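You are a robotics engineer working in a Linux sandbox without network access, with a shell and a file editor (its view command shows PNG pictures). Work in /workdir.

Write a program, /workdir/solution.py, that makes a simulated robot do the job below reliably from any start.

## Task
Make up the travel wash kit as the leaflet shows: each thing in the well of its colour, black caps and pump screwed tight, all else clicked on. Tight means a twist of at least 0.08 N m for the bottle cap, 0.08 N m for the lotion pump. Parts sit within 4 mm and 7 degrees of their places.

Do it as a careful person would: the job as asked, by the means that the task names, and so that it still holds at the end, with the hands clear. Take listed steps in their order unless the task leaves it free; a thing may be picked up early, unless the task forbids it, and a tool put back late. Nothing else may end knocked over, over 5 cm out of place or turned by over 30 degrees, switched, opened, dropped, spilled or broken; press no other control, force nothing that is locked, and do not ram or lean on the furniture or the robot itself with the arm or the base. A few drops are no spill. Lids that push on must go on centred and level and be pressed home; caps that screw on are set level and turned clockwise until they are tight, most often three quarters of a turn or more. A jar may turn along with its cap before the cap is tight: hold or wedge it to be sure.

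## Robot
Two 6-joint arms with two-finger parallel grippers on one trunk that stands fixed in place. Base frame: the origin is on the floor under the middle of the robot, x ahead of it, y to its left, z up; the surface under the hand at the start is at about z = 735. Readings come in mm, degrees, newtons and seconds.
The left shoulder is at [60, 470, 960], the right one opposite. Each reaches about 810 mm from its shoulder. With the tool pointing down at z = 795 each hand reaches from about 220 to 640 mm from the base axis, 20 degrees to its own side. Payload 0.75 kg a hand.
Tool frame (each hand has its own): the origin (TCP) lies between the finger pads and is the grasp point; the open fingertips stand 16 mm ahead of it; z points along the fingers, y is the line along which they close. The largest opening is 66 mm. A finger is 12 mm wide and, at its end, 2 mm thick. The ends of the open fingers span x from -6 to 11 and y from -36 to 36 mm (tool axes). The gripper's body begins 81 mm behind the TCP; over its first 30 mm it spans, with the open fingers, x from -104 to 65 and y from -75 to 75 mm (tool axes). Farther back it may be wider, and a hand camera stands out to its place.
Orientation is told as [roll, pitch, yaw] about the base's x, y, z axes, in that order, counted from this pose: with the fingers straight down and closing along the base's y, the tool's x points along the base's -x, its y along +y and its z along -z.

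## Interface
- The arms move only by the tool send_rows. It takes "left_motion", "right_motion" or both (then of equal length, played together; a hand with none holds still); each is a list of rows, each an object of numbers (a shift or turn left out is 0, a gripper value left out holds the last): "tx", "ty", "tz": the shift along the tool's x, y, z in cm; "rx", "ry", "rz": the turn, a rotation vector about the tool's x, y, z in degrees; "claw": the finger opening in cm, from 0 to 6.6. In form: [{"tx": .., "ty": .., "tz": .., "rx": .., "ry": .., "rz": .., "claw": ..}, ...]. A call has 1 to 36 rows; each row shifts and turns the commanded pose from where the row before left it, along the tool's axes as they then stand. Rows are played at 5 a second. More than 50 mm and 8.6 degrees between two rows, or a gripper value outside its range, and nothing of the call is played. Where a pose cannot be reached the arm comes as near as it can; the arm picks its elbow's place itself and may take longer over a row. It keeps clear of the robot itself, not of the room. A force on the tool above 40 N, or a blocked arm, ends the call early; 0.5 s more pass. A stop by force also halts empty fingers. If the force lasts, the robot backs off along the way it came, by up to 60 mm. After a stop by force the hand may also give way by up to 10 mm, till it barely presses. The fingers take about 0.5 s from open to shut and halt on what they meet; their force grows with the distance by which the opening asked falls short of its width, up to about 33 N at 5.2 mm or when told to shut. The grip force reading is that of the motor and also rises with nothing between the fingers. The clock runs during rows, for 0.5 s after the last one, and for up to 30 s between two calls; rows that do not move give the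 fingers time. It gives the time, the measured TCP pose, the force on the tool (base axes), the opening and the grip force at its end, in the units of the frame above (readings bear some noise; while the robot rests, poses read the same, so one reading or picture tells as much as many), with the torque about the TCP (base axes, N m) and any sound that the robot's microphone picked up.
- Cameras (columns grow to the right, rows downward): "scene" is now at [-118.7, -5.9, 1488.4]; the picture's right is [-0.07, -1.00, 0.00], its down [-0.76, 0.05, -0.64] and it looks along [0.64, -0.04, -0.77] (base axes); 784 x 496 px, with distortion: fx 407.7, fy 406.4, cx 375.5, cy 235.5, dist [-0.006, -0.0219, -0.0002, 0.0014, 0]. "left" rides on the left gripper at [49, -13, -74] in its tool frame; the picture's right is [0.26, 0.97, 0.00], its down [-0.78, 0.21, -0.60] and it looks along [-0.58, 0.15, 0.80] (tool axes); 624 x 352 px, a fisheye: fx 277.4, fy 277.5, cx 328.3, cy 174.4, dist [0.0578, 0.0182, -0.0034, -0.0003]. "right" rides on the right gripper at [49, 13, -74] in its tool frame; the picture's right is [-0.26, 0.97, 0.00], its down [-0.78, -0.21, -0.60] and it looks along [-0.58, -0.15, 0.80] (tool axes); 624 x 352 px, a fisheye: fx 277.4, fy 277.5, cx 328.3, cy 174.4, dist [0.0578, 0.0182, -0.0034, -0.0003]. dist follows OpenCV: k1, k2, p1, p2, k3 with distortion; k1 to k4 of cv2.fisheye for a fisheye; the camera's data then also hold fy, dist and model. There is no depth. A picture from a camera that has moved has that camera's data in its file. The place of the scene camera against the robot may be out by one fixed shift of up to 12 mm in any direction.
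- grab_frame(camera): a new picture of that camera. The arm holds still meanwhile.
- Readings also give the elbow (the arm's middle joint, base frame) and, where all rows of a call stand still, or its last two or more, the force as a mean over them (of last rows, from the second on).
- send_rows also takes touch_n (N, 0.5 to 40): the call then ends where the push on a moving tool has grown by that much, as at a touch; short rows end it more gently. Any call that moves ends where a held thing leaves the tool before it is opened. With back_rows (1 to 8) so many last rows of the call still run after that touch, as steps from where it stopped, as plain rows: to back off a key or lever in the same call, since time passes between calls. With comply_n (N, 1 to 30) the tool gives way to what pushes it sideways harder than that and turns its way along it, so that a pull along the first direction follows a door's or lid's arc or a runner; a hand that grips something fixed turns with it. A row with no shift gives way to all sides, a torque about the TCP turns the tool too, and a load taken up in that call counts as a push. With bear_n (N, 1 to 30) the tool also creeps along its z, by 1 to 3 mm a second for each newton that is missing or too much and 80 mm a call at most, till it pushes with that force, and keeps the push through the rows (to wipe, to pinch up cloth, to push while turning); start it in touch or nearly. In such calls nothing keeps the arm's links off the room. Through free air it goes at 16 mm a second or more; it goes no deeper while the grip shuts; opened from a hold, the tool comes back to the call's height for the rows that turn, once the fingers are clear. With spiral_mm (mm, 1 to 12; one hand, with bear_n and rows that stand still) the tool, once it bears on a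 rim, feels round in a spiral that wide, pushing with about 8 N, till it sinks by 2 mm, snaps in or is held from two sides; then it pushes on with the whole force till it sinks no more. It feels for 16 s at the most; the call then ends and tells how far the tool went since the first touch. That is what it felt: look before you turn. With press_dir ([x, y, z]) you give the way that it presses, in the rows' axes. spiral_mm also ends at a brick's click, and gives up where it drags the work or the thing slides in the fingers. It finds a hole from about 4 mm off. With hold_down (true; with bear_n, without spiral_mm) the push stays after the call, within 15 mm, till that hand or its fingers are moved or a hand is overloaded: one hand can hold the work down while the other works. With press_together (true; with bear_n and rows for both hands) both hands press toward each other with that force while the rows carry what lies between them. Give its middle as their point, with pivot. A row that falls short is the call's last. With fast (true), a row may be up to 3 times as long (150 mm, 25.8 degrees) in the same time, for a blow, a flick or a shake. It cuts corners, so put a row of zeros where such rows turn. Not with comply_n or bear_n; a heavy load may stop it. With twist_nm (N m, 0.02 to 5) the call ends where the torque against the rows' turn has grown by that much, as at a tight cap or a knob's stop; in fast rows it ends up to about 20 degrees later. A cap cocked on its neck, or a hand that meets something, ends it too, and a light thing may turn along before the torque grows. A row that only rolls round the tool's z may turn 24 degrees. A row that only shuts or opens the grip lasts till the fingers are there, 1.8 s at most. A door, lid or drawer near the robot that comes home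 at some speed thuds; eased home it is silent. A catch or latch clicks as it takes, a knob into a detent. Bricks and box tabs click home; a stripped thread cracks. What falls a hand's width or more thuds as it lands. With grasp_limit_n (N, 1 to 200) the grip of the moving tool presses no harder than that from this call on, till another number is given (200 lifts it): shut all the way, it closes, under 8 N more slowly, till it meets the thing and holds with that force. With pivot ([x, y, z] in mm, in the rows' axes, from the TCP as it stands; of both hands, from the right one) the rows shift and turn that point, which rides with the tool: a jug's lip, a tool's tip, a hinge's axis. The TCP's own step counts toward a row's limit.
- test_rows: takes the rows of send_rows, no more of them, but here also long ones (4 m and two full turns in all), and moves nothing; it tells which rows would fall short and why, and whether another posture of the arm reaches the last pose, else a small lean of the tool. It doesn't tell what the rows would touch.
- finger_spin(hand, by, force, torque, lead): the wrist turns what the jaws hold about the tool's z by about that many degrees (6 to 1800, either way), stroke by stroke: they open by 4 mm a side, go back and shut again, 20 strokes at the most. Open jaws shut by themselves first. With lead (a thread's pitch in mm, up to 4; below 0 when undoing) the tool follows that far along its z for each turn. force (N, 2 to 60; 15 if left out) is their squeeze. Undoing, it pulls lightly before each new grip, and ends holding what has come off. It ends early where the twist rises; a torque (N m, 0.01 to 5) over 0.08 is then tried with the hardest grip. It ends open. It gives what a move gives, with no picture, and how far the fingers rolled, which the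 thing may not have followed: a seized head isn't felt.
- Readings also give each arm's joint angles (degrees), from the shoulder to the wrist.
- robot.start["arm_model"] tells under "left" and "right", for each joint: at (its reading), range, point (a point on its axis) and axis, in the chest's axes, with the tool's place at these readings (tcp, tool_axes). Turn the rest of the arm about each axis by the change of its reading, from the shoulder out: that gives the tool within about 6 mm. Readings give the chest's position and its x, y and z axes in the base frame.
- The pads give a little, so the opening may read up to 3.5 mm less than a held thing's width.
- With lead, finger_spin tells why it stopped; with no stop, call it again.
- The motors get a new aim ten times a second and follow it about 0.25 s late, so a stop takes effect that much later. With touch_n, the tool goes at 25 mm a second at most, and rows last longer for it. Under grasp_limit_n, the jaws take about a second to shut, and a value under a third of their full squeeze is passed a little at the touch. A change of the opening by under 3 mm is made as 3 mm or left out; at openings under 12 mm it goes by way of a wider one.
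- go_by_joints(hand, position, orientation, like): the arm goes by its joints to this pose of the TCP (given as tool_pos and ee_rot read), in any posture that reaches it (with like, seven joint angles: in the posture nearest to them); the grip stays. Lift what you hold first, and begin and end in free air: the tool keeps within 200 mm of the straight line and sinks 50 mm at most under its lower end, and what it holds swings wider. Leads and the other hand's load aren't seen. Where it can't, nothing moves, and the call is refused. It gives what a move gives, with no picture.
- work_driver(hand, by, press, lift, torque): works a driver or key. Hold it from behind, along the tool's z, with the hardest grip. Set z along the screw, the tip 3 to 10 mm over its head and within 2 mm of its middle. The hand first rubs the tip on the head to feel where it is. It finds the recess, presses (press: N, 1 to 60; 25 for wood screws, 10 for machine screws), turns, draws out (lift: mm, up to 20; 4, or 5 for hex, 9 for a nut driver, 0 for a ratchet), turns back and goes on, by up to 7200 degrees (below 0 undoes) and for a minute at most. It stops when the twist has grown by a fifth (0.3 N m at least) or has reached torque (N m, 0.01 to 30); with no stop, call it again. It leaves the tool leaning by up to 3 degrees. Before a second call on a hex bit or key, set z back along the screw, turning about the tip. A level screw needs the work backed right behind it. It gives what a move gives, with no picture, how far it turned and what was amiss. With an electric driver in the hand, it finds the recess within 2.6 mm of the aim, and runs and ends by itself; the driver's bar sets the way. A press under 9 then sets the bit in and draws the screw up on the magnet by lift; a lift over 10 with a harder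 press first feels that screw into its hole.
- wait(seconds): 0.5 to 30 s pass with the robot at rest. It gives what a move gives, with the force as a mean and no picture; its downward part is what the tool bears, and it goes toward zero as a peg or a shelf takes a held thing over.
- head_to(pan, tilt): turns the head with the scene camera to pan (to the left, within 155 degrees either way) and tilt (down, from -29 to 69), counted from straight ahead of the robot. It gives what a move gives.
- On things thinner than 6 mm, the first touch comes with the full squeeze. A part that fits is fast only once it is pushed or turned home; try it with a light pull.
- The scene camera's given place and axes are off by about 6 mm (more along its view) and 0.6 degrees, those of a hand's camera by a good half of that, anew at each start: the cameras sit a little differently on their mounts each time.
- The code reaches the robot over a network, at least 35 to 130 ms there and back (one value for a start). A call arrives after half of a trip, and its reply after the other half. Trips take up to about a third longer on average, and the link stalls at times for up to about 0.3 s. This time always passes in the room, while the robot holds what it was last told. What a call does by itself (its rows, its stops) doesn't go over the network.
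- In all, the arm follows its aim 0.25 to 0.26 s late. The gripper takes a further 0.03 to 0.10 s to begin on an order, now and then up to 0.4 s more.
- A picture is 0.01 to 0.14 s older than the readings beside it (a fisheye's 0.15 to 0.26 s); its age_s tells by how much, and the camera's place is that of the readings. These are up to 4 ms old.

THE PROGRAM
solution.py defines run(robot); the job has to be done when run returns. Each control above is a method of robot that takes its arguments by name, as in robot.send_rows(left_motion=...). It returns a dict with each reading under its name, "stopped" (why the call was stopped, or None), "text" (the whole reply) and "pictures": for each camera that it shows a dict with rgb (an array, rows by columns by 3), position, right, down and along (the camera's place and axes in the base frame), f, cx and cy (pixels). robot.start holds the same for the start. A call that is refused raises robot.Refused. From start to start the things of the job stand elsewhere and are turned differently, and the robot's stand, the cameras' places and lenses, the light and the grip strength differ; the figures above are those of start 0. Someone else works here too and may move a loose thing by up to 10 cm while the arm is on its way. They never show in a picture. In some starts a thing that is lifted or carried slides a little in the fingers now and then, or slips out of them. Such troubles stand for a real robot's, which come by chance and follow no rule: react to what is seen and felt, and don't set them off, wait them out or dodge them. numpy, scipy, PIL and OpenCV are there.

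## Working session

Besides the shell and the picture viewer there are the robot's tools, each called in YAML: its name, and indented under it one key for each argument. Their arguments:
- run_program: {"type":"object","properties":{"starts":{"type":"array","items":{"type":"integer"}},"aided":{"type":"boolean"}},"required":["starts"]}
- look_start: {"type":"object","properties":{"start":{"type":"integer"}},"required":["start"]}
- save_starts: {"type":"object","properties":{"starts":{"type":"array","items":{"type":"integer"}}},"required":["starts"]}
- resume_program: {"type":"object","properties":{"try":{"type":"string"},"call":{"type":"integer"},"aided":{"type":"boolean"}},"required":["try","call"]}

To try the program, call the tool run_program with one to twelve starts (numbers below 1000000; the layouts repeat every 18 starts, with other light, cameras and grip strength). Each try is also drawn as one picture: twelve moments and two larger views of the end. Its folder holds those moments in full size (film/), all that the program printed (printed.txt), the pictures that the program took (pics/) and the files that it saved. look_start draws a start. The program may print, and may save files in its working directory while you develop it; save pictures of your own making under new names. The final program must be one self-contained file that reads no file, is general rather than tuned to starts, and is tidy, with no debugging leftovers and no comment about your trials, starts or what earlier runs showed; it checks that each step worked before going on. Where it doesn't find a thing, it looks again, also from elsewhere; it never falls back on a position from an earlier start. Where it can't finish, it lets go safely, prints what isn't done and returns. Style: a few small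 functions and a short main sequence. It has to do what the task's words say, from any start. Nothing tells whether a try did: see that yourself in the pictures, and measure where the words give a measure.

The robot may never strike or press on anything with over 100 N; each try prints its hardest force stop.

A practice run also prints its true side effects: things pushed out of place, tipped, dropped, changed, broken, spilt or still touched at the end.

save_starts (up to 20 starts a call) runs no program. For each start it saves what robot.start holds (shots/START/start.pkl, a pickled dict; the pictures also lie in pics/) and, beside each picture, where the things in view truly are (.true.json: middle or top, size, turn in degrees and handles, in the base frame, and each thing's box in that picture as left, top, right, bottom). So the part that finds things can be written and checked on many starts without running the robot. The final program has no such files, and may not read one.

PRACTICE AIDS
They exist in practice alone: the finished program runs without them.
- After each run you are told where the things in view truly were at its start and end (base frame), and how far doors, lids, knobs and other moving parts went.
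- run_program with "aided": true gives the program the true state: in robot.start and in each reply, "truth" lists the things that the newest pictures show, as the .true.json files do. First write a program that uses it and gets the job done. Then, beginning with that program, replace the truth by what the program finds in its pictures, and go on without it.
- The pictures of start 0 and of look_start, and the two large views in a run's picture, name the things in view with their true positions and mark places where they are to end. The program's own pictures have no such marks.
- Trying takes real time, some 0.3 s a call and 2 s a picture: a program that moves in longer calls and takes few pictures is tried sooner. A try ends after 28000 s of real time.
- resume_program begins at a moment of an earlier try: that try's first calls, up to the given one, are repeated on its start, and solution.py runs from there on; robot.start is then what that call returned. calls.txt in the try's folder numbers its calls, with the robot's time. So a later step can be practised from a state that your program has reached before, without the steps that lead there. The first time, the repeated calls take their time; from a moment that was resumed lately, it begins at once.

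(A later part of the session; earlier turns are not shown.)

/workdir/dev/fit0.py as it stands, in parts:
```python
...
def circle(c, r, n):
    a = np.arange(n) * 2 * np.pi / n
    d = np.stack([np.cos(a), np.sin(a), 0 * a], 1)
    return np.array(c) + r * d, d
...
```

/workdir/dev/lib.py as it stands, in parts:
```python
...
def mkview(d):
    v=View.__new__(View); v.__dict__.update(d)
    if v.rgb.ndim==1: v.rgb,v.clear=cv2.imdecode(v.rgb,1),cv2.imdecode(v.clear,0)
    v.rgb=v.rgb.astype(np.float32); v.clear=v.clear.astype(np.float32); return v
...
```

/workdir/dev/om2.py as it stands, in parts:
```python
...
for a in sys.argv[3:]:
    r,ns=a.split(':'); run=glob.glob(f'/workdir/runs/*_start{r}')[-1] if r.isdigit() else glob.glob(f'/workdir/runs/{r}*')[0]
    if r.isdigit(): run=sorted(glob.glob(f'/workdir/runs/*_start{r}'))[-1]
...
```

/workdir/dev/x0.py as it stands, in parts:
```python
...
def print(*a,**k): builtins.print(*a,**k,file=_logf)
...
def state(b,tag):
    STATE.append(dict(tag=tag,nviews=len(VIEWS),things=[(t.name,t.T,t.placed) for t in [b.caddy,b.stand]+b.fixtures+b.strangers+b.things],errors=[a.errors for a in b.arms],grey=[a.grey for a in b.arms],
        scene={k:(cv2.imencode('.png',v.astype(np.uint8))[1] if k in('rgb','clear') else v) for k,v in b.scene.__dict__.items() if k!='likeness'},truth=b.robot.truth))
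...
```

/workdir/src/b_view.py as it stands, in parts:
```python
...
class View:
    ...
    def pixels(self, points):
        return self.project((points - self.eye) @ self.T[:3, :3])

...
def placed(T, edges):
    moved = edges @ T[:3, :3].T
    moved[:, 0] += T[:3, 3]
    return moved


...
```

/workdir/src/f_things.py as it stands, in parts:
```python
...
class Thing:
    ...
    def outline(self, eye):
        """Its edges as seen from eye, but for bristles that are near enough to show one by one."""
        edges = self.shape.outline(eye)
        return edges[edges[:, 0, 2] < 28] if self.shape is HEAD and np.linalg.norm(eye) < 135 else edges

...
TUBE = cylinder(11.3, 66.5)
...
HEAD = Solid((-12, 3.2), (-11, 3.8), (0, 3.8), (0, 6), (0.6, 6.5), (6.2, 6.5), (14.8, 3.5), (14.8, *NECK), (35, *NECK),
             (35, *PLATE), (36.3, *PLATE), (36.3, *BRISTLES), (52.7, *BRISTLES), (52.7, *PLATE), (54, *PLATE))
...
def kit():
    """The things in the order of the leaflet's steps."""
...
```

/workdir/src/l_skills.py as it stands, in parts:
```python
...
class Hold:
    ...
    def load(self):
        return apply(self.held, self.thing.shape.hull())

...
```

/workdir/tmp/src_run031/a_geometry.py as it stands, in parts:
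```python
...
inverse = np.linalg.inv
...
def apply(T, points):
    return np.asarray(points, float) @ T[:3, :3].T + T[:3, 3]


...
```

View /workdir/tmp/m.png

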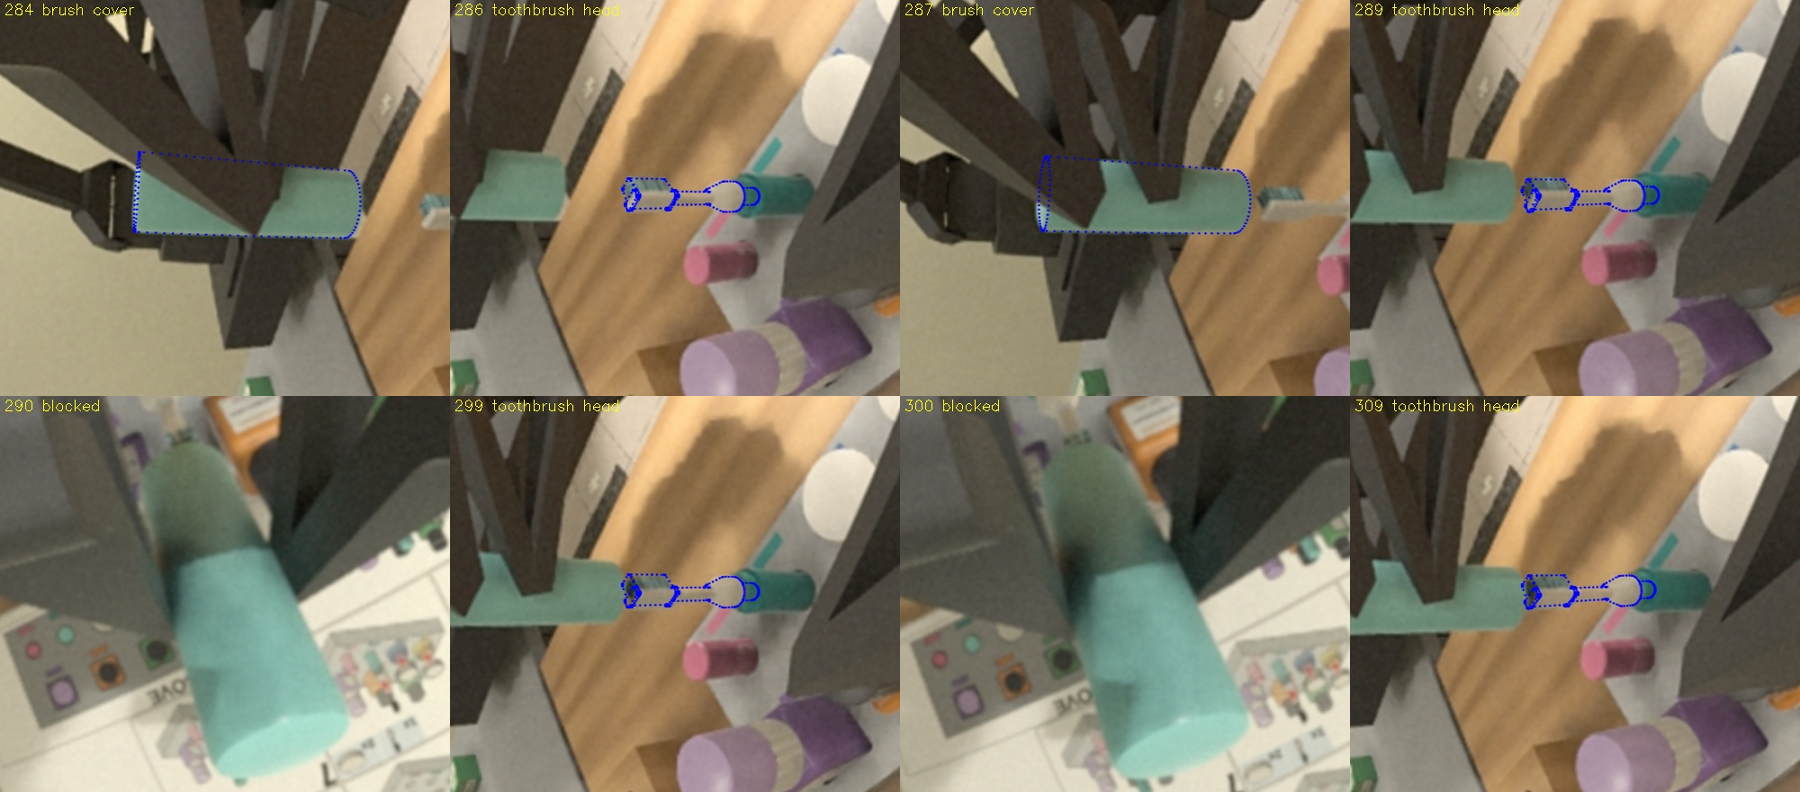

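```bash
cd /workdir && cat src/f_things.py | sed -n 1,125p; sed -n 150,215p src/k_bench.py
```

```text
# ---------------------------------------------------------------- the things of the kit
# A thing's frame lies at the bottom of its axis as it stands in the finished kit.

@dataclass(eq=False)
class Thing:
    name: str
    shape: Solid
    colour: str = ""
    holds: tuple = ()       # where fingers can hold it, best first: its width there, the lowest height for their tips
    base: "Thing" = None    # what it goes on; None for a well
    level: float = 0.0      # its height on that when it is home
    fixing: str = "well"    # well, click or screw
    meets: float = 0.0      # how far above its seat the close fit begins
    rests: float = 0.0      # how far above its seat it comes to rest before it is pressed or turned
    play: float = 1.0       # how far off it may be and still go in
    pushed: tuple = None    # the opening and the height of the fingertips that push it home, if not shut and on its top
    tilts: tuple = (0, 90)  # the angles from upright at which it can rest on the table, the usual one first
    square: bool = False
    squeeze: float = 200.0  # the hardest grip that it bears
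    sure_at: float = 0.85   # how well a picture has to match it
    T: np.ndarray = None
    strayed: bool = False   # whether it has moved by itself since it was last seen from close by
    placed: bool = False    # whether it is on its seat
    fast: bool = False      # whether it has gone in all the way
    done: bool = False      # whether a picture has shown that

    @property
    def middle(self):
        return apply(self.T, self.shape.middle)

    @property
    def lies(self):
        return tilt(self.T) > 45

    @property
    def is_short(self):
        """Whether it can jam askew in its seat, with only a part of that showing in its outline."""
        return self.shape.high < 20

    @property
    def is_plain(self):
        """Whether its outline does not tell its ends apart, though only one is open."""
        return len(self.shape.rings) == 2

    @property
    def end_for_end(self):
        return self.T @ pose(self.shape.high * Z, turn(X, 180))

    @property
    def alike(self):
        """The turns about its axis that make no difference."""
        return (0,) if self.shape is HEAD else (0, 180) if self.square else range(0, 360, 9)

    @property
    def lowest(self):
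        """The thing at the bottom of its stack."""
        return self.base.lowest if self.base else self

    def rests_on(self, other):
        return self.base is not None and (self.base is other or self.base.rests_on(other))

    def outline(self, eye):
        """Its edges as seen from eye, but for bristles that are near enough to show one by one."""
        edges = self.shape.outline(eye)
        return edges[edges[:, 0, 2] < 28] if self.shape is HEAD and np.linalg.norm(eye) < 135 else edges

    def distance(self, points):
        return self.shape.distance(apply(inverse(self.T), points))


NOZZLE = Solid((0, 6), (1.3, 6.9), (7.5, 6.9), (7.5, 9.7), (12.8, 9.7), (12.8, 4.2), (17, 2.2), bore=(1, 12))
PUMP = Solid((-42.7, 1), (-41.7, 2.1), (0, 2.1), (0, 14.5), (1, 15.5), (16.3, 15.5), (16.3, 12.4), (20.5, 12.4),
             (20.5, 7), (36.5, 7))
TUBE = cylinder(11.3, 66.5)
POT = jar(19, 1.5, 25.3, 16.3, 31, 13.4)
NECK, PLATE, BRISTLES = (2.6, 2.6, 2.6, 0.7), (4.3, 1, 1.8, 1.7), (3.3, 1, 5.3, -1.8)
HEAD = Solid((-12, 3.2), (-11, 3.8), (0, 3.8), (0, 6), (0.6, 6.5), (6.2, 6.5), (14.8, 3.5), (14.8, *NECK), (35, *NECK),
             (35, *PLATE), (36.3, *PLATE), (36.3, *BRISTLES), (52.7, *BRISTLES), (52.7, *PLATE), (54, *PLATE))
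LEAFLET = Solid((0, 213, 0.5, 98, 96), (259, 213, 0.5, 4, 151))
STAND, HEAD_IN_STAND = box(55, 23, 0, 53), pose([29, 0, 53])


def kit():
    """The things in the order of the leaflet's steps."""
    def in_well(name, shape, colour, depth, *holds, **more):
        return Thing(name, shape, colour, holds, level=-depth, meets=depth, square=WELLS[colour][1] > 0, **more)

    shampoo, conditioner, lotion = (
        in_well(f"{name} bottle", bottle(neck), colour, 26, (34, 44), (2 * neck, 67), pushed=(15, 78))
        for name, colour, neck in (("shampoo", "green", 10), ("conditioner", "orange", 10), ("lotion", "purple", 12)))
    pots = [in_well(f"{name} cream pot", POT, colour, 13, (38, 16), (32.6, 26), pushed=(28, 31), squeeze=9)
            for name, colour in (("day", "yellow"), ("night", "blue"))]
    handle = in_well("toothbrush handle", jar(9.9, 0.6, 65.6, 8, 71, 4.1), "teal", 26, (20, 45), (20, 52))
    balm = in_well("lip balm", Solid((0, 8.3), (1.7, 10), (60, 10), (61.6, 8.5)), "pink", 26, (20, 45), (20, 52))
    nozzles = [Thing("bottle nozzle", NOZZLE, "white", [(19.4, 8.5)], base, 70.5, "click", 7.5, 7,
                     pushed=(10.5, 12.8), tilts=(0, 66, 90, 150)) for base in (shampoo, conditioner)]
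    pump = Thing("lotion pump", PUMP, "pale", [(31, 3), (14, 23)], lotion, 66, "screw", 12, 7, tilts=(90, 113, 71))
    caps = [Thing("bottle cap", cylinder(13.9, 24.8), "black", [(28, 10), (28, 15)], base, 66, "screw", 16.5, 7)
            for base in (shampoo, conditioner)]
    cover = Thing("pump cover", cylinder(15.4, 23.9), "purple", [(31, 10), (31, 15)], pump, 16.3, "click", 4.3, 4.3)
    lids = [Thing("pot lid", cylinder(19.5, 11), "white", [(39, 3)], pot, 25, "click", 6, 1.7) for pot in pots]
    head = Thing("toothbrush head", HEAD, "pale", [(13, 1.5)], handle, 71, "click", 12, 5, pushed=(0, 15), sure_at=0.75)
    tube = Thing("brush cover", TUBE, "teal", [(22, 30), (22, 50), (22, 12)], head, -5.7, "click", 61, 7,
                 play=2.4, tilts=(90, 0))
    return [shampoo, conditioner, lotion, *nozzles, pump, *caps, cover, *pots, handle, balm, *lids, head, tube]


def neighbours_things():
    """What lies at the next work place, and has to be left alone."""
    tubes, discs = 3 * [(Solid((0, 18), (80, 18), bore=(13, 5)), "beige")], 3 * [(cylinder(18, 8), "grey")]
    return [Thing("neighbour's", shape, colour, sure_at=0.55) for shape, colour in tubes + discs]
            step = guess @ inverse(self.caddy.T)
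            blockers = [replace(t, T=step @ t.T) if t.placed else t for t in self.blockers(self.caddy)]
            T, share, count = fit_caddy(view, guess, (3, 3, 0.3, 0.1, 0.1, 1), reaches, blockers)
            print("      caddy", T[:3, 3] - self.caddy.T[:3, 3], to_rotvec((T @ inverse(self.caddy.T))[:3, :3]), round(share, 2), count)  #DBG
            if share > 0.7 and count > 30:
                self.move_caddy(T @ inverse(self.caddy.T), earlier)
                return True
        return False

    def see_caddy_by(self, thing, view, earlier=()):
        """Like see_caddy, where the picture shows only this thing in it."""
        T = thing.T
        seen = self.see(thing, [view], T, (3, 3, 1, 0, 0, 0), starts=[shifted(T, 4 * way) for way in CROSS[1:]])
        step, thing.T = thing.T @ inverse(T), T
        self.move_caddy(step, earlier)
        return seen

    def see(self, thing, views, prior, spread, frame=None, starts=(), at_least=FOUND):
        """Brings the thing to where the pictures show it and returns how well they do, or 0.

        spread is along and about the axes of frame.
        """
        fitted = best_fit((fit_thing(thing, views, prior, spread, (8, 6, 4, 3, 2), prior if frame is None else frame,
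                                     blockers=self.blockers(thing), start=start) for start in (thing.T, *starts)), CERTAIN)
        report(views[-1], thing, prior, fitted)  #DBG
        if worth(fitted) < at_least:
            return 0.0
        thing.T = fitted[0]
        return worth(fitted)

    def own_seat(self, thing):
        """The seat, turned as the thing is."""
        return spun(self.seat(thing), heading((inverse(self.seat(thing)) @ thing.T)[:3, 0]))

    def see_stack(self, thing, views):
        """Brings a thing that is in the caddy, and those under and on it, to where the pictures show them."""
        if thing.base:
            self.see_stack(thing.base, views)
        before, aside = thing.T, 0.3 if thing.base else 0.6
        lean = 0.7 if thing.base or thing.square else 1.2
        spin = 3 if thing.shape is HEAD else thing.square
        self.see(thing, views, self.own_seat(thing), (aside, aside, 0.2, lean, lean, spin))
        for other in self.things:
            if other.placed and other.rests_on(thing):
                other.T = thing.T @ inverse(before) @ other.T
```

```bash
cd /workdir && cat dev/x0.py; cat dev/off.py; python3 dev/t1.py '034_*' | head -100
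```

```text
import pickle, time
np.set_printoptions(precision=2, suppress=True, linewidth=220)
LOG=[]
import builtins
_logf=open('log.txt','a',buffering=1)
def print(*a,**k): builtins.print(*a,**k,file=_logf)
def show(arm,tag,target=None):
    r=arm.reply; s=arm.side; T=arm.tool
    aimq=backward(s,arm.aim,arm.read)
    txt=[l for l in r['text'].split('\n') if any(w in l.lower() for w in ('sound','click','heard','felt','went','stop','thud','crack'))]
    print(tag,'t',r['time'],'p',T[:3,3],*(('err',T[:3,3]-target[:3,3],to_rotvec(T[:3,:3]@target[:3,:3].T)) if target is not None else ()),'F',np.array(r.get(s+'_mean force',r[s+'_contact_force'])),'M',np.array(r[s+'_moment']),'w',arm.width,r[s+'_grip_force'],r['stopped'] or '')
    LOG.append((tag,dict(side=s,read=arm.read.copy(),q=arm.q,aim=arm.aim.copy(),aimq=aimq,target=target,way=arm.way.copy(),r={k:v for k,v in r.items() if k not in('truth','pictures')})))
def dump(): pickle.dump(SENT,open('sent.pkl','wb')); pickle.dump(LOG,open('log.pkl','wb')); pickle.dump((VIEWS,DRAWN),open('views.pkl','wb'))
NPIC=[0]
def draw(view,thing,T):
    E=placed(T,thing.outline(apply(inverse(T),view.eye))); im=cv2.resize(np.clip((view.rgb[...,::-1]/255)**.75*255,0,255).astype(np.uint8),None,fx=2,fy=2,interpolation=cv2.INTER_CUBIC)
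    uv=view.pixels(E[:,0])*2+.5
    for u in uv: cv2.circle(im,(int(u[0]*16),int(u[1]*16)),10,(255,0,0),-1,cv2.LINE_AA,4)
    c=np.clip(uv.mean(0),[250,220],[998,484]).astype(int) if len(uv) else np.array([624,352])
    im=im[c[1]-220:c[1]+220,c[0]-250:c[0]+250][::-1,::-1].copy(); cv2.putText(im,f'{NPIC[0]} {thing.name}',(4,16),0,.55,(0,255,255),1)
    cv2.imwrite(f'o{NPIC[0]:03d}.jpg',im); DRAWN.append((len(VIEWS)-1,thing.name,T)); print('        ^o',NPIC[0]); NPIC[0]+=1
DRAWN=[]
class Counted:
    def __init__(s,robot,n=0): s.robot=robot; s.start=robot.start; s.Refused=robot.Refused; s.n=n; s.truth=None
    def __getattr__(s,k):
        f=getattr(s.robot,k)
        def g(**kw):
            s.n+=1; r=f(**kw); s.truth=r.get('truth',s.truth)
            if k!='grab_frame':
                for l in r['text'].split('\n'):
                    if not any(l.startswith(w) for w in ('left_','right_','time','chest','head pan','Truly','truly')) and l.strip() and 'joints allow' not in l and 'stops so far' not in l.lower(): print('      TEXT',s.n,l[:260])
            return r
        return g
def report(view,thing,prior,fitted):
    T,share,count=fitted
    print("      see",thing.name,(T-prior)[:3,3],to_rotvec(T[:3,:3]@prior[:3,:3].T),round(share,2),count); draw(view,thing,T)
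VIEWS=[]
_look=Arm.look
def look(self):
    v=_look(self); w=copy.copy(v); w.rgb=cv2.imencode('.jpg',np.clip(v.rgb+.5,0,255).astype(np.uint8),[1,97,cv2.IMWRITE_JPEG_SAMPLING_FACTOR,cv2.IMWRITE_JPEG_SAMPLING_FACTOR_444])[1]; w.clear=cv2.imencode('.png',v.clear.astype(np.uint8))[1]; w.n=NPIC[0]; w.__dict__.pop('likeness',0); w.side=self.side; VIEWS.append(w.__dict__); return v
Arm.look=look
def snap(a,tag=''):
    v=a.look(); im=cv2.resize(np.clip((v.rgb[...,::-1]/255)**.75*255,0,255).astype(np.uint8),None,fx=2,fy=2,interpolation=cv2.INTER_CUBIC)
    c=np.clip(v.pixels(apply(a.tool,FINGERTIP))*2,[250,220],[998,484]).astype(int)
    im=im[c[1]-220:c[1]+220,c[0]-250:c[0]+250][::-1,::-1].copy(); cv2.putText(im,f'{NPIC[0]} {tag}',(4,16),0,.55,(0,255,255),1)
    cv2.imwrite(f'o{NPIC[0]:03d}.jpg',im); print('      #o',NPIC[0],tag); NPIC[0]+=1; return v

SENT=[]
_send=Arm.send
def send(self,rows,**o):
    r=_send(self,rows,**o); SENT.append((self.side,'send',self.read.copy(),backward(self.side,self.aim,self.read),self.way.copy(),self.push.copy(),self.width,len(rows))); return r
Arm.send=send
_anchor=Arm.anchor
def anchor(self,q=None):
    _anchor(self,q); SENT.append((self.side,'anchor',self.read.copy(),backward(self.side,self.aim,self.read),self.way.copy(),self.push.copy(),self.width,0))
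Arm.anchor=anchor
def tr(b,*names,z=750):
    print('   TRUTH',*[f"{t['name'][:12]} {t['centre']} y{t['yaw']} t{t['tilt']};" for t in b.robot.truth if any(n in t['name'] for n in names) and t['centre'][2]>z]) if getattr(b.robot,'truth',None) else 0

_run=run; _assemble=assemble; _set_up=Bench.set_up; STATE=[]; BENCH=[]
def state(b,tag):
    STATE.append(dict(tag=tag,nviews=len(VIEWS),things=[(t.name,t.T,t.placed) for t in [b.caddy,b.stand]+b.fixtures+b.strangers+b.things],errors=[a.errors for a in b.arms],grey=[a.grey for a in b.arms],
        scene={k:(cv2.imencode('.png',v.astype(np.uint8))[1] if k in('rgb','clear') else v) for k,v in b.scene.__dict__.items() if k!='likeness'},truth=b.robot.truth))
def now(b): return max(a.reply['time'] for a in b.arms)
def assemble(b,th):
    print('=====',th.name,'t',now(b),'call',b.robot.n,'real',round(time.time()-T0)); state(b,th.name); ok=_assemble(b,th); return ok
def set_up(b):
    BENCH.append(b); _set_up(b); state(b,'set up')
Bench.set_up=set_up
T0=time.time()
def guarded(f,robot):
    import traceback
    try: f(Counted(robot))
    except Exception: print(traceback.format_exc()); builtins.print('EXCEPTION')
    finally:
        if BENCH: print('END t',now(BENCH[0]),'real',round(time.time()-T0))
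        dump(); pickle.dump(dict(states=STATE,start=robot.start),open('state.pkl','wb'))
def run(robot): guarded(_run,robot)
# offline bench from a run's state.pkl
import sys,pickle; sys.path.insert(0,'/workdir/dev')
from lib import *
class FakeRobot:
    class Refused(Exception): pass
    def __init__(s,start): s.start=start
def load(run,k=0,views=True):
    run=sorted(glob.glob(f'/workdir/runs/{run}'))[-1]
    P=pickle.load(open(run+'/state.pkl','rb')); V,_=pickle.load(open(run+'/views.pkl','rb'))
    st=P['states'][k] if isinstance(k,int) else [s for s in P['states'] if s['tag']==k][0]
    b=Bench(FakeRobot(P['start']))
    b.fixtures=[Thing('leaflet',LEAFLET),Thing('leaflet',LEAFLET),Thing('wall',box(100,2000,0,2000))]
    for t,(n,T,p) in zip([b.caddy,b.stand]+b.fixtures+b.strangers+b.things,st['things']): t.T,t.placed=T,p
    for a,e,g in zip(b.arms,st['errors'],st['grey']): a.errors,a.grey=(e if len(e)==14 else np.r_[e[:6],0,0,e[9:]]),g
    b.scene=mkview(st['scene']); own,other=b.fixtures[:2]
    on_table, aside = TABLE[..., 0] > own.T[0, 3] - 335, other.T[1, 3] - TABLE[..., 1]
    b.ours, b.theirs = on_table & (aside > 170), on_table & (aside < 350)
    b.views=[mkview(v) for v in V if views]; b.truth=P['start'].get('truth',[]); b.P=P; b.run=run
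    for v in b.views:
        a=b.arms[v.side=='right']; v.T=a.camera(v.read,a.errors); v.grey=a.grey
    return b
def show_all(b,v,things,scale=2):
    im=None
    for th in things:
        if th.T is not None and th.shape.high<500: im=overlay(v,placed(th.T,th.shape.outline(apply(inverse(th.T),v.eye))),scale=scale,im=im)
    return im
28 0 [-2.5  0.2 57.5] BLOCK [-1.4  0.2 56.6]
28 1 [-1.3 -1.4 57.2] BLOCK [-2.  -1.5 57.2]
28 2 [-1.   0.9 56.7] BLOCK [-1.1  1.4 56.6]
28 3 [-1.7 -3.6 57.2] BLOCK [-1.9 -3.1 57.4]
28 4 [ 1.7 -0.4 57.8] BLOCK [ 0.7 -1.  57.5]
28 5 [-2.6 -1.9 57.1] BLOCK [-3.  -1.4 57. ]
28 0 [-0.6 -1.2 57.1] BLOCK [-2.3 -0.3 56.9]
28 1 [-0.4 -0.9 57. ] BLOCK [-0.9 -0.6 56.8]
28 2 [-0.4  1.3 57.3] BLOCK [ 0.8  2.1 57.3]
28 3 [-2.4 -2.9 57.4] BLOCK [-2.7 -2.1 57.2]
28 4 [ 1.5 -1.  57.3] BLOCK [ 0.5  0.3 57.4]
28 5 [-3.5 -1.3 56.8] BLOCK [-3.8 -0.3 56.5]
28 0 [-0.2 -1.1 56.5] BLOCK [-0.8 -1.4 56.3]
28 1 [-0.6 -0.9 57.3] BLOCK [-1.4 -1.1 57.4]
28 2 [ 0.4  0.3 57.4] BLOCK [-1.3  1.5 57.2]
28 3 [-1.9 -2.7 57.2] BLOCK [-1.2 -2.2 56.8]
28 4 [ 1.8 -0.9 56.6] BLOCK [ 0.4  0.1 56.8]
28 5 [-2.6 -1.8 55.6] BLOCK [-2.6 -1.6 55.5]
28 0 [-1.4 -1.4 57.9] BLOCK [-0.7 -0.6 56.9]
28 1 [-1.9 -1.1 57.2] BLOCK [-1.5 -0.4 56.8]
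28 2 [-0.1  0.9 56.8] BLOCK [-0.3  1.2 56.7]
28 3 [-1.5 -2.9 57.4] BLOCK [-2.6 -1.9 57.2]
28 4 [ 2.6 -1.4 57.7] BLOCK [ 1.1 -0.7 57.5]
28 5 [-2.3 -1.6 56.7] BLOCK [-4.1 -0.3 56.6]
29 0 [ 0.2 -1.  57.2] BLOCK [ 1.7 -1.2 56.8]
29 1 [ 0.4 -1.9 54.7] PASS [-0.8 -0.4 -5.1]
30 0 [-1.2 -1.1 55.2] PASS [ 0.   0.8 -7. ]
31 0 [ 0.5 -1.  55.6] BLOCK [ 0.  -0.4 55.2]
31 1 [ 1.  -1.1 56.4] BLOCK [-0.6 -0.4 56.4]
31 2 [-0.4 -2.4 56.1] BLOCK [ 0.5 -2.5 55.7]
31 3 [-0.3  0.9 56.7] BLOCK [-1.2  2.1 56.5]
31 4 [-2.  -2.8 55.6] BLOCK [-2.3 -1.4 55.5]
31 5 [ 0.8 -0.4 56.5] BLOCK [ 1.6  1.7 56.1]
31 0 [ 0.  -1.4 55.6] BLOCK [ 0.1 -0.6 55.1]
31 1 [-0.1 -0.5 56.3] BLOCK [-1.5 -0.  56.4]
31 2 [-1.  -4.4 56.5] BLOCK [ 0.3 -0.6 55.5]
31 3 [ 1.5  1.3 53.6] BLOCK [ 0.4  1.2 53.4]
31 4 [-2.3 -3.1 55.7] BLOCK [-1.3 -0.6 55.5]
31 5 [ 1.9  1.  56.8] BLOCK [ 1.   0.6 56.5]
31 0 [ 0.3 -0.6 55.3] BLOCK [-0.2 -1.1 55. ]
31 1 [-0.4 -2.  56.1] BLOCK [-0.2  0.5 55.6]
31 2 [-0.2 -3.9 55.2] BLOCK [-0.6 -2.5 55.1]
31 3 [ 0.4  2.  54.4] BLOCK [-0.3  1.9 54.3]
31 4 [-1.5 -2.8 55.4] BLOCK [-1.4 -1.2 55.1]
31 5 [ 2.3  0.2 56.7] BLOCK [ 1.7  1.2 56.5]
31 0 [ 0.  -1.2 56.4] BLOCK [-0.4 -0.4 56.1]
31 1 [-0.6 -1.9 55.7] BLOCK [-0.3 -1.2 55.6]
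31 2 [-0.5 -4.4 57.4] BLOCK [-0.1 -3.5 55.8]
31 3 [ 0.2  1.1 52.5] PASS [-0.9  3.  -7.2]
32 0 [-0.3 -1.5 54.1] PASS [-1.2  0.  -7.7]
33 0 [-0.2 -0.5 56. ] BLOCK [-0.3  0.1 55.7]
33 1 [ 0.2 -1.1 55.9] BLOCK [-0.1 -0.1 55.6]
33 2 [-0.1 -3.8 56. ] BLOCK [-0.4 -3.4 56. ]
33 3 [-0.5  1.1 53.6] PASS [-1.8  1.8 -5.3]
34 0 [-0.4 -1.1 55.9] BLOCK [-0.9 -0.5 55.6]
34 1 [-0.8 -1.6 56.3] BLOCK [-1.5 -0.5 55.6]
34 2 [-1.1  1.  56.5] BLOCK [-0.4  1.  53.7]
34 3 [-0.1 -3.5 55.8] BLOCK [-0.6 -2.3 55.4]
34 4 [ 2.1 -0.2 56.1] BLOCK [ 1.4  0.9 55.6]
34 5 [-2.4 -2.7 55.8] PASS [-2.4 -0.2 -7.2]
35 0 [-0.6 -2.1 56.9] BLOCK [-1.5 -1.6 56.7]
35 1 [ 0.4 -2.1 53.8] PASS [-0.   1.2 -4.1]
36 0 [-0.7 -0.6 56.7] BLOCK [-1.7 -0.4 56.6]
36 1 [-1.3 -1.3 57.4] PASS [-0.4 -0.1 -5.9]
37 0 [ 0.1 -1.8 53.9] PASS [ 0.   1.1 -7.3]
38 0 [-0.4 -0.9 56.8] BLOCK [-2.  -1.3 56.8]
38 1 [-1.3 -0.3 57.2] BLOCK [-1.6 -0.  57.1]
38 2 [ 2.  -0.1 57.6] BLOCK [ 1.6  1.6 57.7]
38 3 [-1.8 -2.7 56.7] BLOCK [-1.3 -0.9 56.3]
38 4 [ 1.2 -2.7 56.1] BLOCK [ 2.2 -1.1 55.8]
38 5 [-2.2  0.7 57.1] BLOCK [-2.9  1.8 57.2]
38 0 [-0.1 -0.9 57.1] BLOCK [-0.1 -1.6 56.7]
38 1 [ 0.8 -0.5 56.7] BLOCK [ 0.7 -0.2 56.4]
38 2 [-0.1  1.2 56.2] PASS [-0.5  2.7 -7.2]
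39 0 [ 0.  -0.6 56.5] BLOCK [-0.7 -0.4 56.1]
39 1 [-0.5 -0.6 55.6] PASS [-1.   1.7 -7.4]
```

```bash
cd /workdir && cat src/g_arm.py
```

```text
# ---------------------------------------------------------------- one arm
# The motors' readings are off by a few degrees and the joints trail their aims by their friction.
# An Arm learns the first and allows for the second, so that its users deal in true poses only.

ERROR_SPREAD = np.array([2, 1, 1, 4, 3, 4, 0.2, 0.5, 4, 4, 4, 0.4, 0.4, 0.4])  # joints, base's tilt, camera's mount
FRICTION = np.array([0.155, 0.465, 0.36, 0.11, 0.185, 0.155])  # degrees by which a joint trails
SAG = np.array([0, 0.156, 0.105, 0.4, 0.14, 0])  # degrees for each N m of weight_torques
SLACK = np.array([0, 0.3, 0.3, 0, 0, 0])  # the share of its friction that a joint leans on at rest
GIVE = np.array([0.3, 0.57, 0.3, 0.5, 0.5, 1.0])  # degrees for each N m
HOME = np.array([0, -8, 108, 0, 80, 0.0])
OUT_OF_REACH = "out of reach"


class Trouble(Exception):
    """A step did not work."""


class NoWay(Trouble):
    """The arm can't get there."""


def eased(steps):
    """Shares of a way that is so many full steps long, with a gentle start and end."""
    n = int(1.3 * steps) + 1
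    s = np.arange(1, n + 1) / n
    return 0.4 * s + 0.3 * (1 - np.cos(np.pi * s))


def rows_between(A, B):
    step = inverse(A) @ B
    n = int(max(gap(A, B) / 48, np.linalg.norm(to_rotvec(step[:3, :3])) / 8.3)) + 1
    poses = [between(A, B, k / n) for k in range(n + 1)]
    steps = [inverse(a) @ b for a, b in zip(poses, poses[1:])]
    return [dict(zip(("tx", "ty", "tz", "rx", "ry", "rz"), map(float, np.r_[s[:3, 3] / 10, to_rotvec(s[:3, :3])])))
            for s in steps]


class Arm:
    def __init__(self, robot, side):
        self.robot, self.side = robot, side
        self.errors = np.zeros(len(ERROR_SPREAD))
        self.way = np.ones(6)  # the direction in which each joint moved last
        self.signs = np.array([-1, 1, 1, -1, 1, -1]) if side == "left" else np.ones(6)
        self.drift = np.zeros(3)  # by how much it misses its aim in free air
        self.swerve = np.zeros(3)  # and by how much more when it sinks onto something
        self.push, self.grey = np.zeros(3), np.ones(3)
        self.heard_snap = False
        self.take(robot.start)
        self.aim = self.read_pose
        self.nominal_mount = inverse(self.read_pose) @ picture_pose(robot.start["pictures"][side])

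    def take(self, reply):
        position, rpy, angles = (reply[f"{self.side}_{key}"] for key in ("tool_pos", "ee_rot", "joint angles"))
        self.read_pose = pose(position, Rotation.from_euler("xyz", rpy, degrees=True).as_matrix() @ DOWN)
        angles = np.delete(angles, 2) * self.signs
        exact = backward(self.side, self.read_pose, angles)
        self.read = exact if abs(exact - angles).max() < 1 else angles
        self.width, self.reply = reply[f"{self.side}_grip_width"], reply
        self.heard_snap |= any(word in reply.get("text", "") for word in ("snap", "click"))

    def base(self, errors):
        return pose(SHOULDER[self.side], from_rotvec(np.r_[errors[6:8], 0])) @ pose(-SHOULDER[self.side])

    def mount(self, errors):
        return pose(errors[8:11]) @ nudged(self.nominal_mount, np.r_[0, 0, 0, errors[11:]])

    def camera(self, read, errors):
        return self.base(errors) @ forward(self.side, read + errors[:6]) @ self.mount(errors)

    @property
    def tool(self):
        return self.base(self.errors) @ forward(self.side, self.read + self.errors[:6])

    @property
    def q(self):
        return backward(self.side, self.tool, self.read)

    def look(self):
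        view = View(self.robot.grab_frame(camera=self.side)["pictures"][self.side], self.grey)
        view.T, view.tool, view.read = self.camera(self.read, self.errors), self.tool, self.read
        hide_fingers(view, view.tool, self.width)
        return view

    def lag(self, q, way):
        """How far each joint comes to rest from its aim."""
        weight = weight_torques(self.side, q)
        return SAG * weight - way * (FRICTION + [0, 0.078 * weight[1], 0, 0, 0, 0])

    def aim_for(self, q):
        """The pose to command so that the joints come to rest at q and the fingertips push with self.push."""
        torques = joint_torques(self.side, q, self.push, apply(forward(self.side, q), FINGERTIP))
        aim = forward(self.side, q - self.errors[:6] - self.lag(q, self.way) + GIVE * torques)
        return shifted(inverse(self.base(self.errors)) @ aim, -self.drift - self.swerve)

    def rows_to(self, q):
        rows = rows_between(self.aim, self.aim_for(q))
        self.aim = self.aim_for(q)
        return rows

    def anchor(self, q=None):
        """Commands the aim outright, or that for q; rows only ever change it, and stops lose track of it."""
        aim, like = (self.aim, self.read) if q is None else (self.aim_for(q), q - self.errors[:6])
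        rpy = Rotation.from_matrix(aim[:3, :3] @ DOWN).as_euler("xyz", degrees=True)
        with contextlib.suppress(self.robot.Refused):
            self.take(self.robot.go_by_joints(hand=self.side, position=aim[:3, 3].tolist(), orientation=rpy.tolist(),
                                              like=np.insert(like * self.signs, 2, 0).tolist()))
            self.aim = aim

    def send(self, rows, **options):
        """Plays the rows; returns why they were stopped, or None."""
        for k in range(0, len(rows), 36):
            self.take(self.robot.send_rows(**{f"{self.side}_motion": rows[k:k + 36]}, **options))
            if self.reply["stopped"] or OUT_OF_REACH in self.reply["text"]:
                self.aim = forward(self.side, self.read - 0.67 * self.lag(self.read, 0))
                return self.reply["stopped"] or OUT_OF_REACH
        return None

    def follow(self, path, width=None, rest=1, **options):
        """Goes through the joint angles of path, one for each row, taking up a joint's slack where it turns back."""
        rows, last = [], self.q
        for q in path:
            way = np.where(abs(q - last) > 0.02, np.sign(q - last), self.way)
            turns_back, self.way = (way != self.way)[1:3].any(), way
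            rows += (self.rows_to(last) if turns_back else []) + self.rows_to(q)
            last = q
        if width is not None:
            rows[0]["claw"] = float(np.clip(width, 0, 66)) / 10
        return self.send(rows + [{}] * rest, **options)

    def line(self, target, step):
        """Joint angles along the straight line to a tool pose, in steps that grow and shrink smoothly."""
        start, path = self.tool, [self.q]
        angle = np.linalg.norm(to_rotvec(start[:3, :3].T @ target[:3, :3]))
        for share in eased(max(gap(start, target) / step, angle / 5)):
            path.append(backward(self.side, between(start, target, share), path[-1]))
            if not within_reach(path[-1]):
                raise Trouble(OUT_OF_REACH)
        return path[1:]

    def move(self, target, step=12.0, **options):
        return self.follow(self.line(target, step), **options)

    def advance(self, target, along, step=4.0, rest=1):
        """Goes on to target with each joint's slack kept where a motion in the direction along puts it."""
        q = backward(self.side, target, self.q)
        if not within_reach(q):
            raise Trouble(OUT_OF_REACH)
        rate = q - backward(self.side, shifted(target, -unit(along)), q)
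        self.way = np.where(abs(rate) > 0.002, np.sign(rate), self.way)
        self.way[(q - self.q) * self.way < -0.6] *= -1
        aim = self.aim_for(q)
        aims = [self.aim] + [between(self.aim, aim, share) for share in eased(gap(self.aim, aim) / step)]
        self.aim = aim
        return self.send(sum(map(rows_between, aims, aims[1:]), []) + [{}] * rest)

    def glide(self, target, along, step=5.0):
        """Advances through free air, and learns from what it misses the target by."""
        if self.advance(target, along, step) or gap(self.tool, target) > 11:
            raise Trouble("the hand met something")
        self.drift = np.clip(self.drift + 0.6 * (self.tool - target)[:3, 3], -6, 6)
        print("      glide miss", self.tool[:3, 3] - target[:3, 3], "drift", self.drift, self.way)  #DBG

    def sink(self, tool_at, along, force, lowest=-6.0):
        """Goes down through the poses tool_at(height) until it pushes with this force, or something snaps in."""
        push = 0.0
        while push < force and self.height(tool_at) > lowest and not self.heard_snap:
            self.push, target = -push * Z, tool_at(self.height(tool_at) - 2.5)
            stopped = self.advance(target, along)
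            show(self, f"   down {push:.1f}", tool_at(0))  #DBG
            if stopped:
                break
            miss = (self.tool - target)[:3, 3]
            self.swerve[:2] = np.clip(self.swerve + 0.8 * (miss - np.clip(miss, -0.3, 0.3)), -3 - push / 2, 3 + push / 2)[:2]
            push = max(push + min(miss[2], 3) * min(0.25 + 0.1 * push, 0.7), 0)

    def height(self, tool_at):
        return self.tool[2, 3] - tool_at(0)[2, 3]

    def ease(self):
        """Stops pushing, and stays where it is."""
        if self.push.any() or (self.way != SLACK).any():
            self.way, (self.push, self.drift, self.swerve) = SLACK, np.zeros((3, 3))
            self.follow([self.q], rest=0)

    def slant(self, tool):
        """Upward and a little sideways, so that waist and elbow too have their slack taken up on the way down."""
        wrist = unit(backed(tool, HAND)[:3, 3] - SHOULDER[self.side])
        return Z + 0.12 * np.cross(Z, wrist) + 0.1 * np.sign(wrist[2]) * wrist * [1, 1, 0]
```

```bash
cd /workdir && ls runs/034_start128 | grep -v '^o[0-9]' ; ls runs/034_start128/pics | head; ls runs/034_start128/pics | wc -l; grep -h TRUTH runs/034_start128/log.txt | tail -5; python3 - <<'E'
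import pickle
P=pickle.load(open('runs/034_start128/state.pkl','rb'))
for t in P['states'][-1]['truth']: 
    if 'tooth' in t['name']: print(t)
for t in P['start']['truth']: 
    if 'tooth' in t['name']: print(t)
E
tail -3 runs/034_start128/calls.txt | cut -c1-300
```

```text
calls.txt
film
film.png
log.pkl
log.txt
pics
printed.txt
sent.pkl
solution.py
state.pkl
views.pkl
000_left.json
000_left.png
000_right.json
000_right.png
000_scene.json
000_scene.png
007_scene.json
007_scene.png
012_left.json
012_left.png
924
   TRUTH toothbrush h [414.0, -132.0, 777.0] y-95.0 t0;
   TRUTH lip balm [412.0, -182.0, 772.0] y171.0 t0;
   TRUTH pot lid [418.0, -20.0, 785.0] y-93.0 t0;
   TRUTH pot lid [416.0, -76.0, 785.0] y-152.0 t0; pot lid [418.0, -20.0, 785.0] y-93.0 t0;
   TRUTH toothbrush h [414.0, -133.0, 835.0] y-96.0 t1;
{'name': 'toothbrush handle', 'centre': [414.0, -132.0, 776.0], 'size': [20.0, 20.0, 71.0], 'yaw': -90.0, 'tilt': 0, 'foot_top_z': [741.0, 812.0]}
{'name': 'toothbrush head', 'centre': [415.0, -131.0, 834.0], 'size': [13.0, 13.0, 68.0], 'yaw': -89.0, 'tilt': 2, 'foot_top_z': [800.0, 869.0]}
{'name': 'toothbrush cover', 'centre': [293.0, -117.0, 746.0], 'size': [22.0, 22.0, 68.0], 'yaw': -70.0, 'tilt': 90, 'foot_top_z': [732.0, 760.0]}
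{'name': 'toothbrush handle', 'centre': [352.0, -375.0, 770.0], 'size': [20.0, 20.0, 71.0], 'yaw': -75.0, 'tilt': 0, 'foot_top_z': [735.0, 806.0]}
2845 5192.7 s send_rows
2846 5196.7 s send_rows
2847 5197.5 s go_by_joints
```

```bash
cd /workdir && cat > dev/t6.py <<'E'
# t6.py RUN o-number... : both across views, raw crops around the head's tip
import sys; sys.path.insert(0,'/workdir/dev')
from off import *
run=sorted(glob.glob(f'/workdir/runs/*_start{sys.argv[1]}'))[-1]
V,D=pickle.load(open(run+'/views.pkl','rb'))
b=load(run.split('/')[-1],-1,views=False)
nums=[int(l.split()[1]) for l in open(run+'/log.txt') if '^o' in l]
ims=[]
for o in map(int,sys.argv[2:]):
    k,name,T=D[nums.index(o)]
    for j in (k-1,k):
        v=mkview(V[j]); c=v.pixels(apply(T,54*Z)); up=v.pixels(apply(T,64*Z))-c
        ang=np.degrees(np.arctan2(up[0],-up[1]))
        M=cv2.getRotationMatrix2D(tuple(map(float,c)),ang,4); M[:,2]+=np.array([200,280])-c
        im=cv2.warpAffine(np.clip((v.rgb[...,::-1]/255)**.75*255,0,255).astype(np.uint8),M,(400,560),flags=cv2.INTER_CUBIC)
        e=apply(inverse(T),v.eye)-54*Z
        cv2.putText(im,f'{o} eye {e.round()}',(4,16),0,.5,(0,255,255),1); ims.append(im)
while len(ims)%4: ims.append(ims[0]*0)
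cv2.imwrite('/workdir/tmp/m.png',np.vstack([np.hstack(ims[i:i+4]) for i in range(0,len(ims),4)]))
E
python3 dev/t6.py 128 289 299 309 319
```

```text
(no output)
```

View /workdir/tmp/m.png

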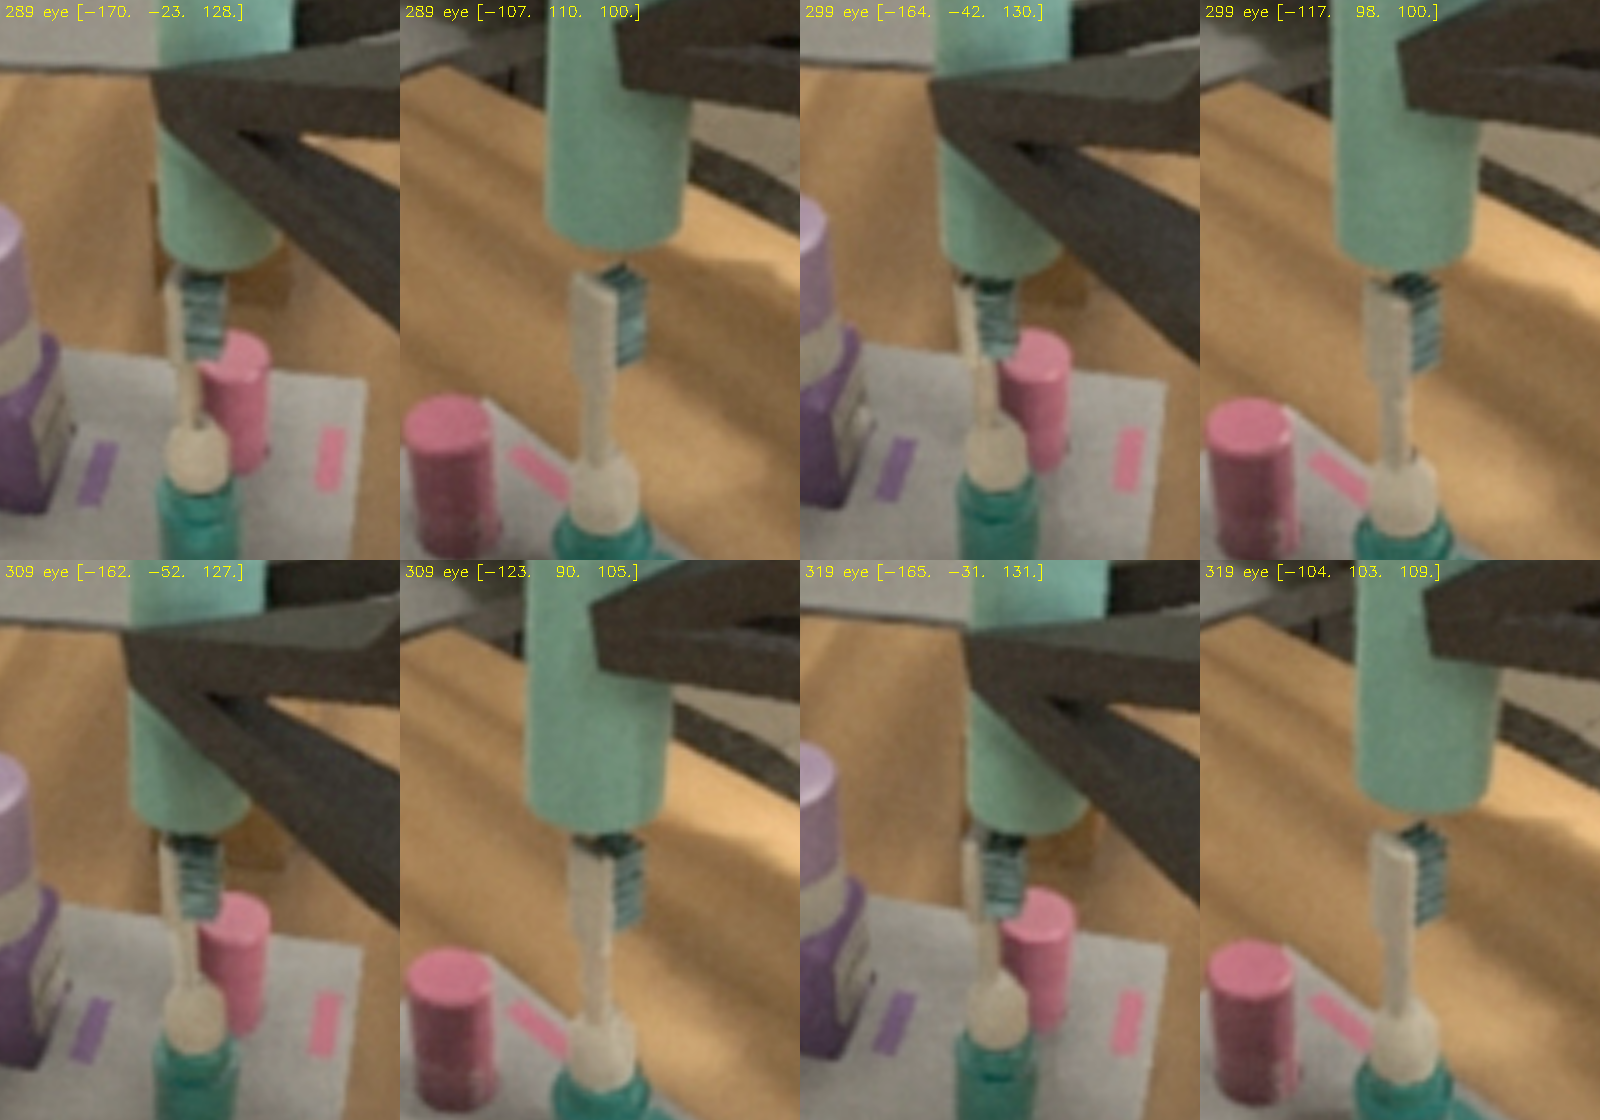

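```bash
cd /workdir && cat > dev/t6.py <<'E'
# t6.py RUN o-number... : both across views, crops around the head's tip, with head and tube overlays
import sys; sys.path.insert(0,'/workdir/dev')
from off import *
ims=[]
for arg in sys.argv[1:]:
  r,os_=arg.split(':')
  run=sorted(glob.glob(f'/workdir/runs/*_start{r}'))[-1]
  V,D=pickle.load(open(run+'/views.pkl','rb'))
  nums=[int(l.split()[1]) for l in open(run+'/log.txt') if '^o' in l]
  for o in map(int,os_.split(',')):
    k,name,T=D[nums.index(o)]; tube=D[nums.index(o)-2][2]; handle=D[nums.index(o)-1][2]
    print(arg,o,'tube in head frame',apply(inverse(T),tube[:3,3]).round(1))
    for j in (k-1,k):
        v=mkview(V[j]); c=v.pixels(apply(T,54*Z)); up=v.pixels(apply(T,64*Z))-c
        ang=np.degrees(np.arctan2(up[0],-up[1]))
        M=cv2.getRotationMatrix2D(tuple(map(float,c)),ang,4); M[:,2]+=np.array([200,260])-c
        im=cv2.warpAffine(np.clip((v.rgb[...,::-1]/255)**.75*255,0,255).astype(np.uint8),M,(400,600),flags=cv2.INTER_CUBIC)
        for S,P,col in ((HEAD,T,(255,0,0)),(TUBE,tube,(0,0,255)),(kit()[11].shape,handle,(0,255,255))):
            for u in v.pixels(placed(P,S.outline(apply(inverse(P),v.eye)))[:,0])@M[:,:2].T+M[:,2]: cv2.circle(im,(int(u[0]*16),int(u[1]*16)),14,col,-1,cv2.LINE_AA,4)
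        e=apply(inverse(T),v.eye)-54*Z
        cv2.putText(im,f'{r}:{o} eye {e.round()}',(4,16),0,.5,(0,255,255),1); ims.append(im)
while len(ims)%4: ims.append(ims[0]*0)
cv2.imwrite('/workdir/tmp/m.png',np.vstack([np.hstack(ims[i:i+4]) for i in range(0,len(ims),4)]))
E
python3 dev/t6.py 128:289,299,309,319
```

```text
128:289,299,309,319 289 tube in head frame [ 0.3 -3.5 65.4]
128:289,299,309,319 299 tube in head frame [-0.6 -0.3 63.6]
128:289,299,309,319 309 tube in head frame [-0.7  1.6 64.4]
128:289,299,309,319 319 tube in head frame [ 0.1 -5.4 64.6]
```

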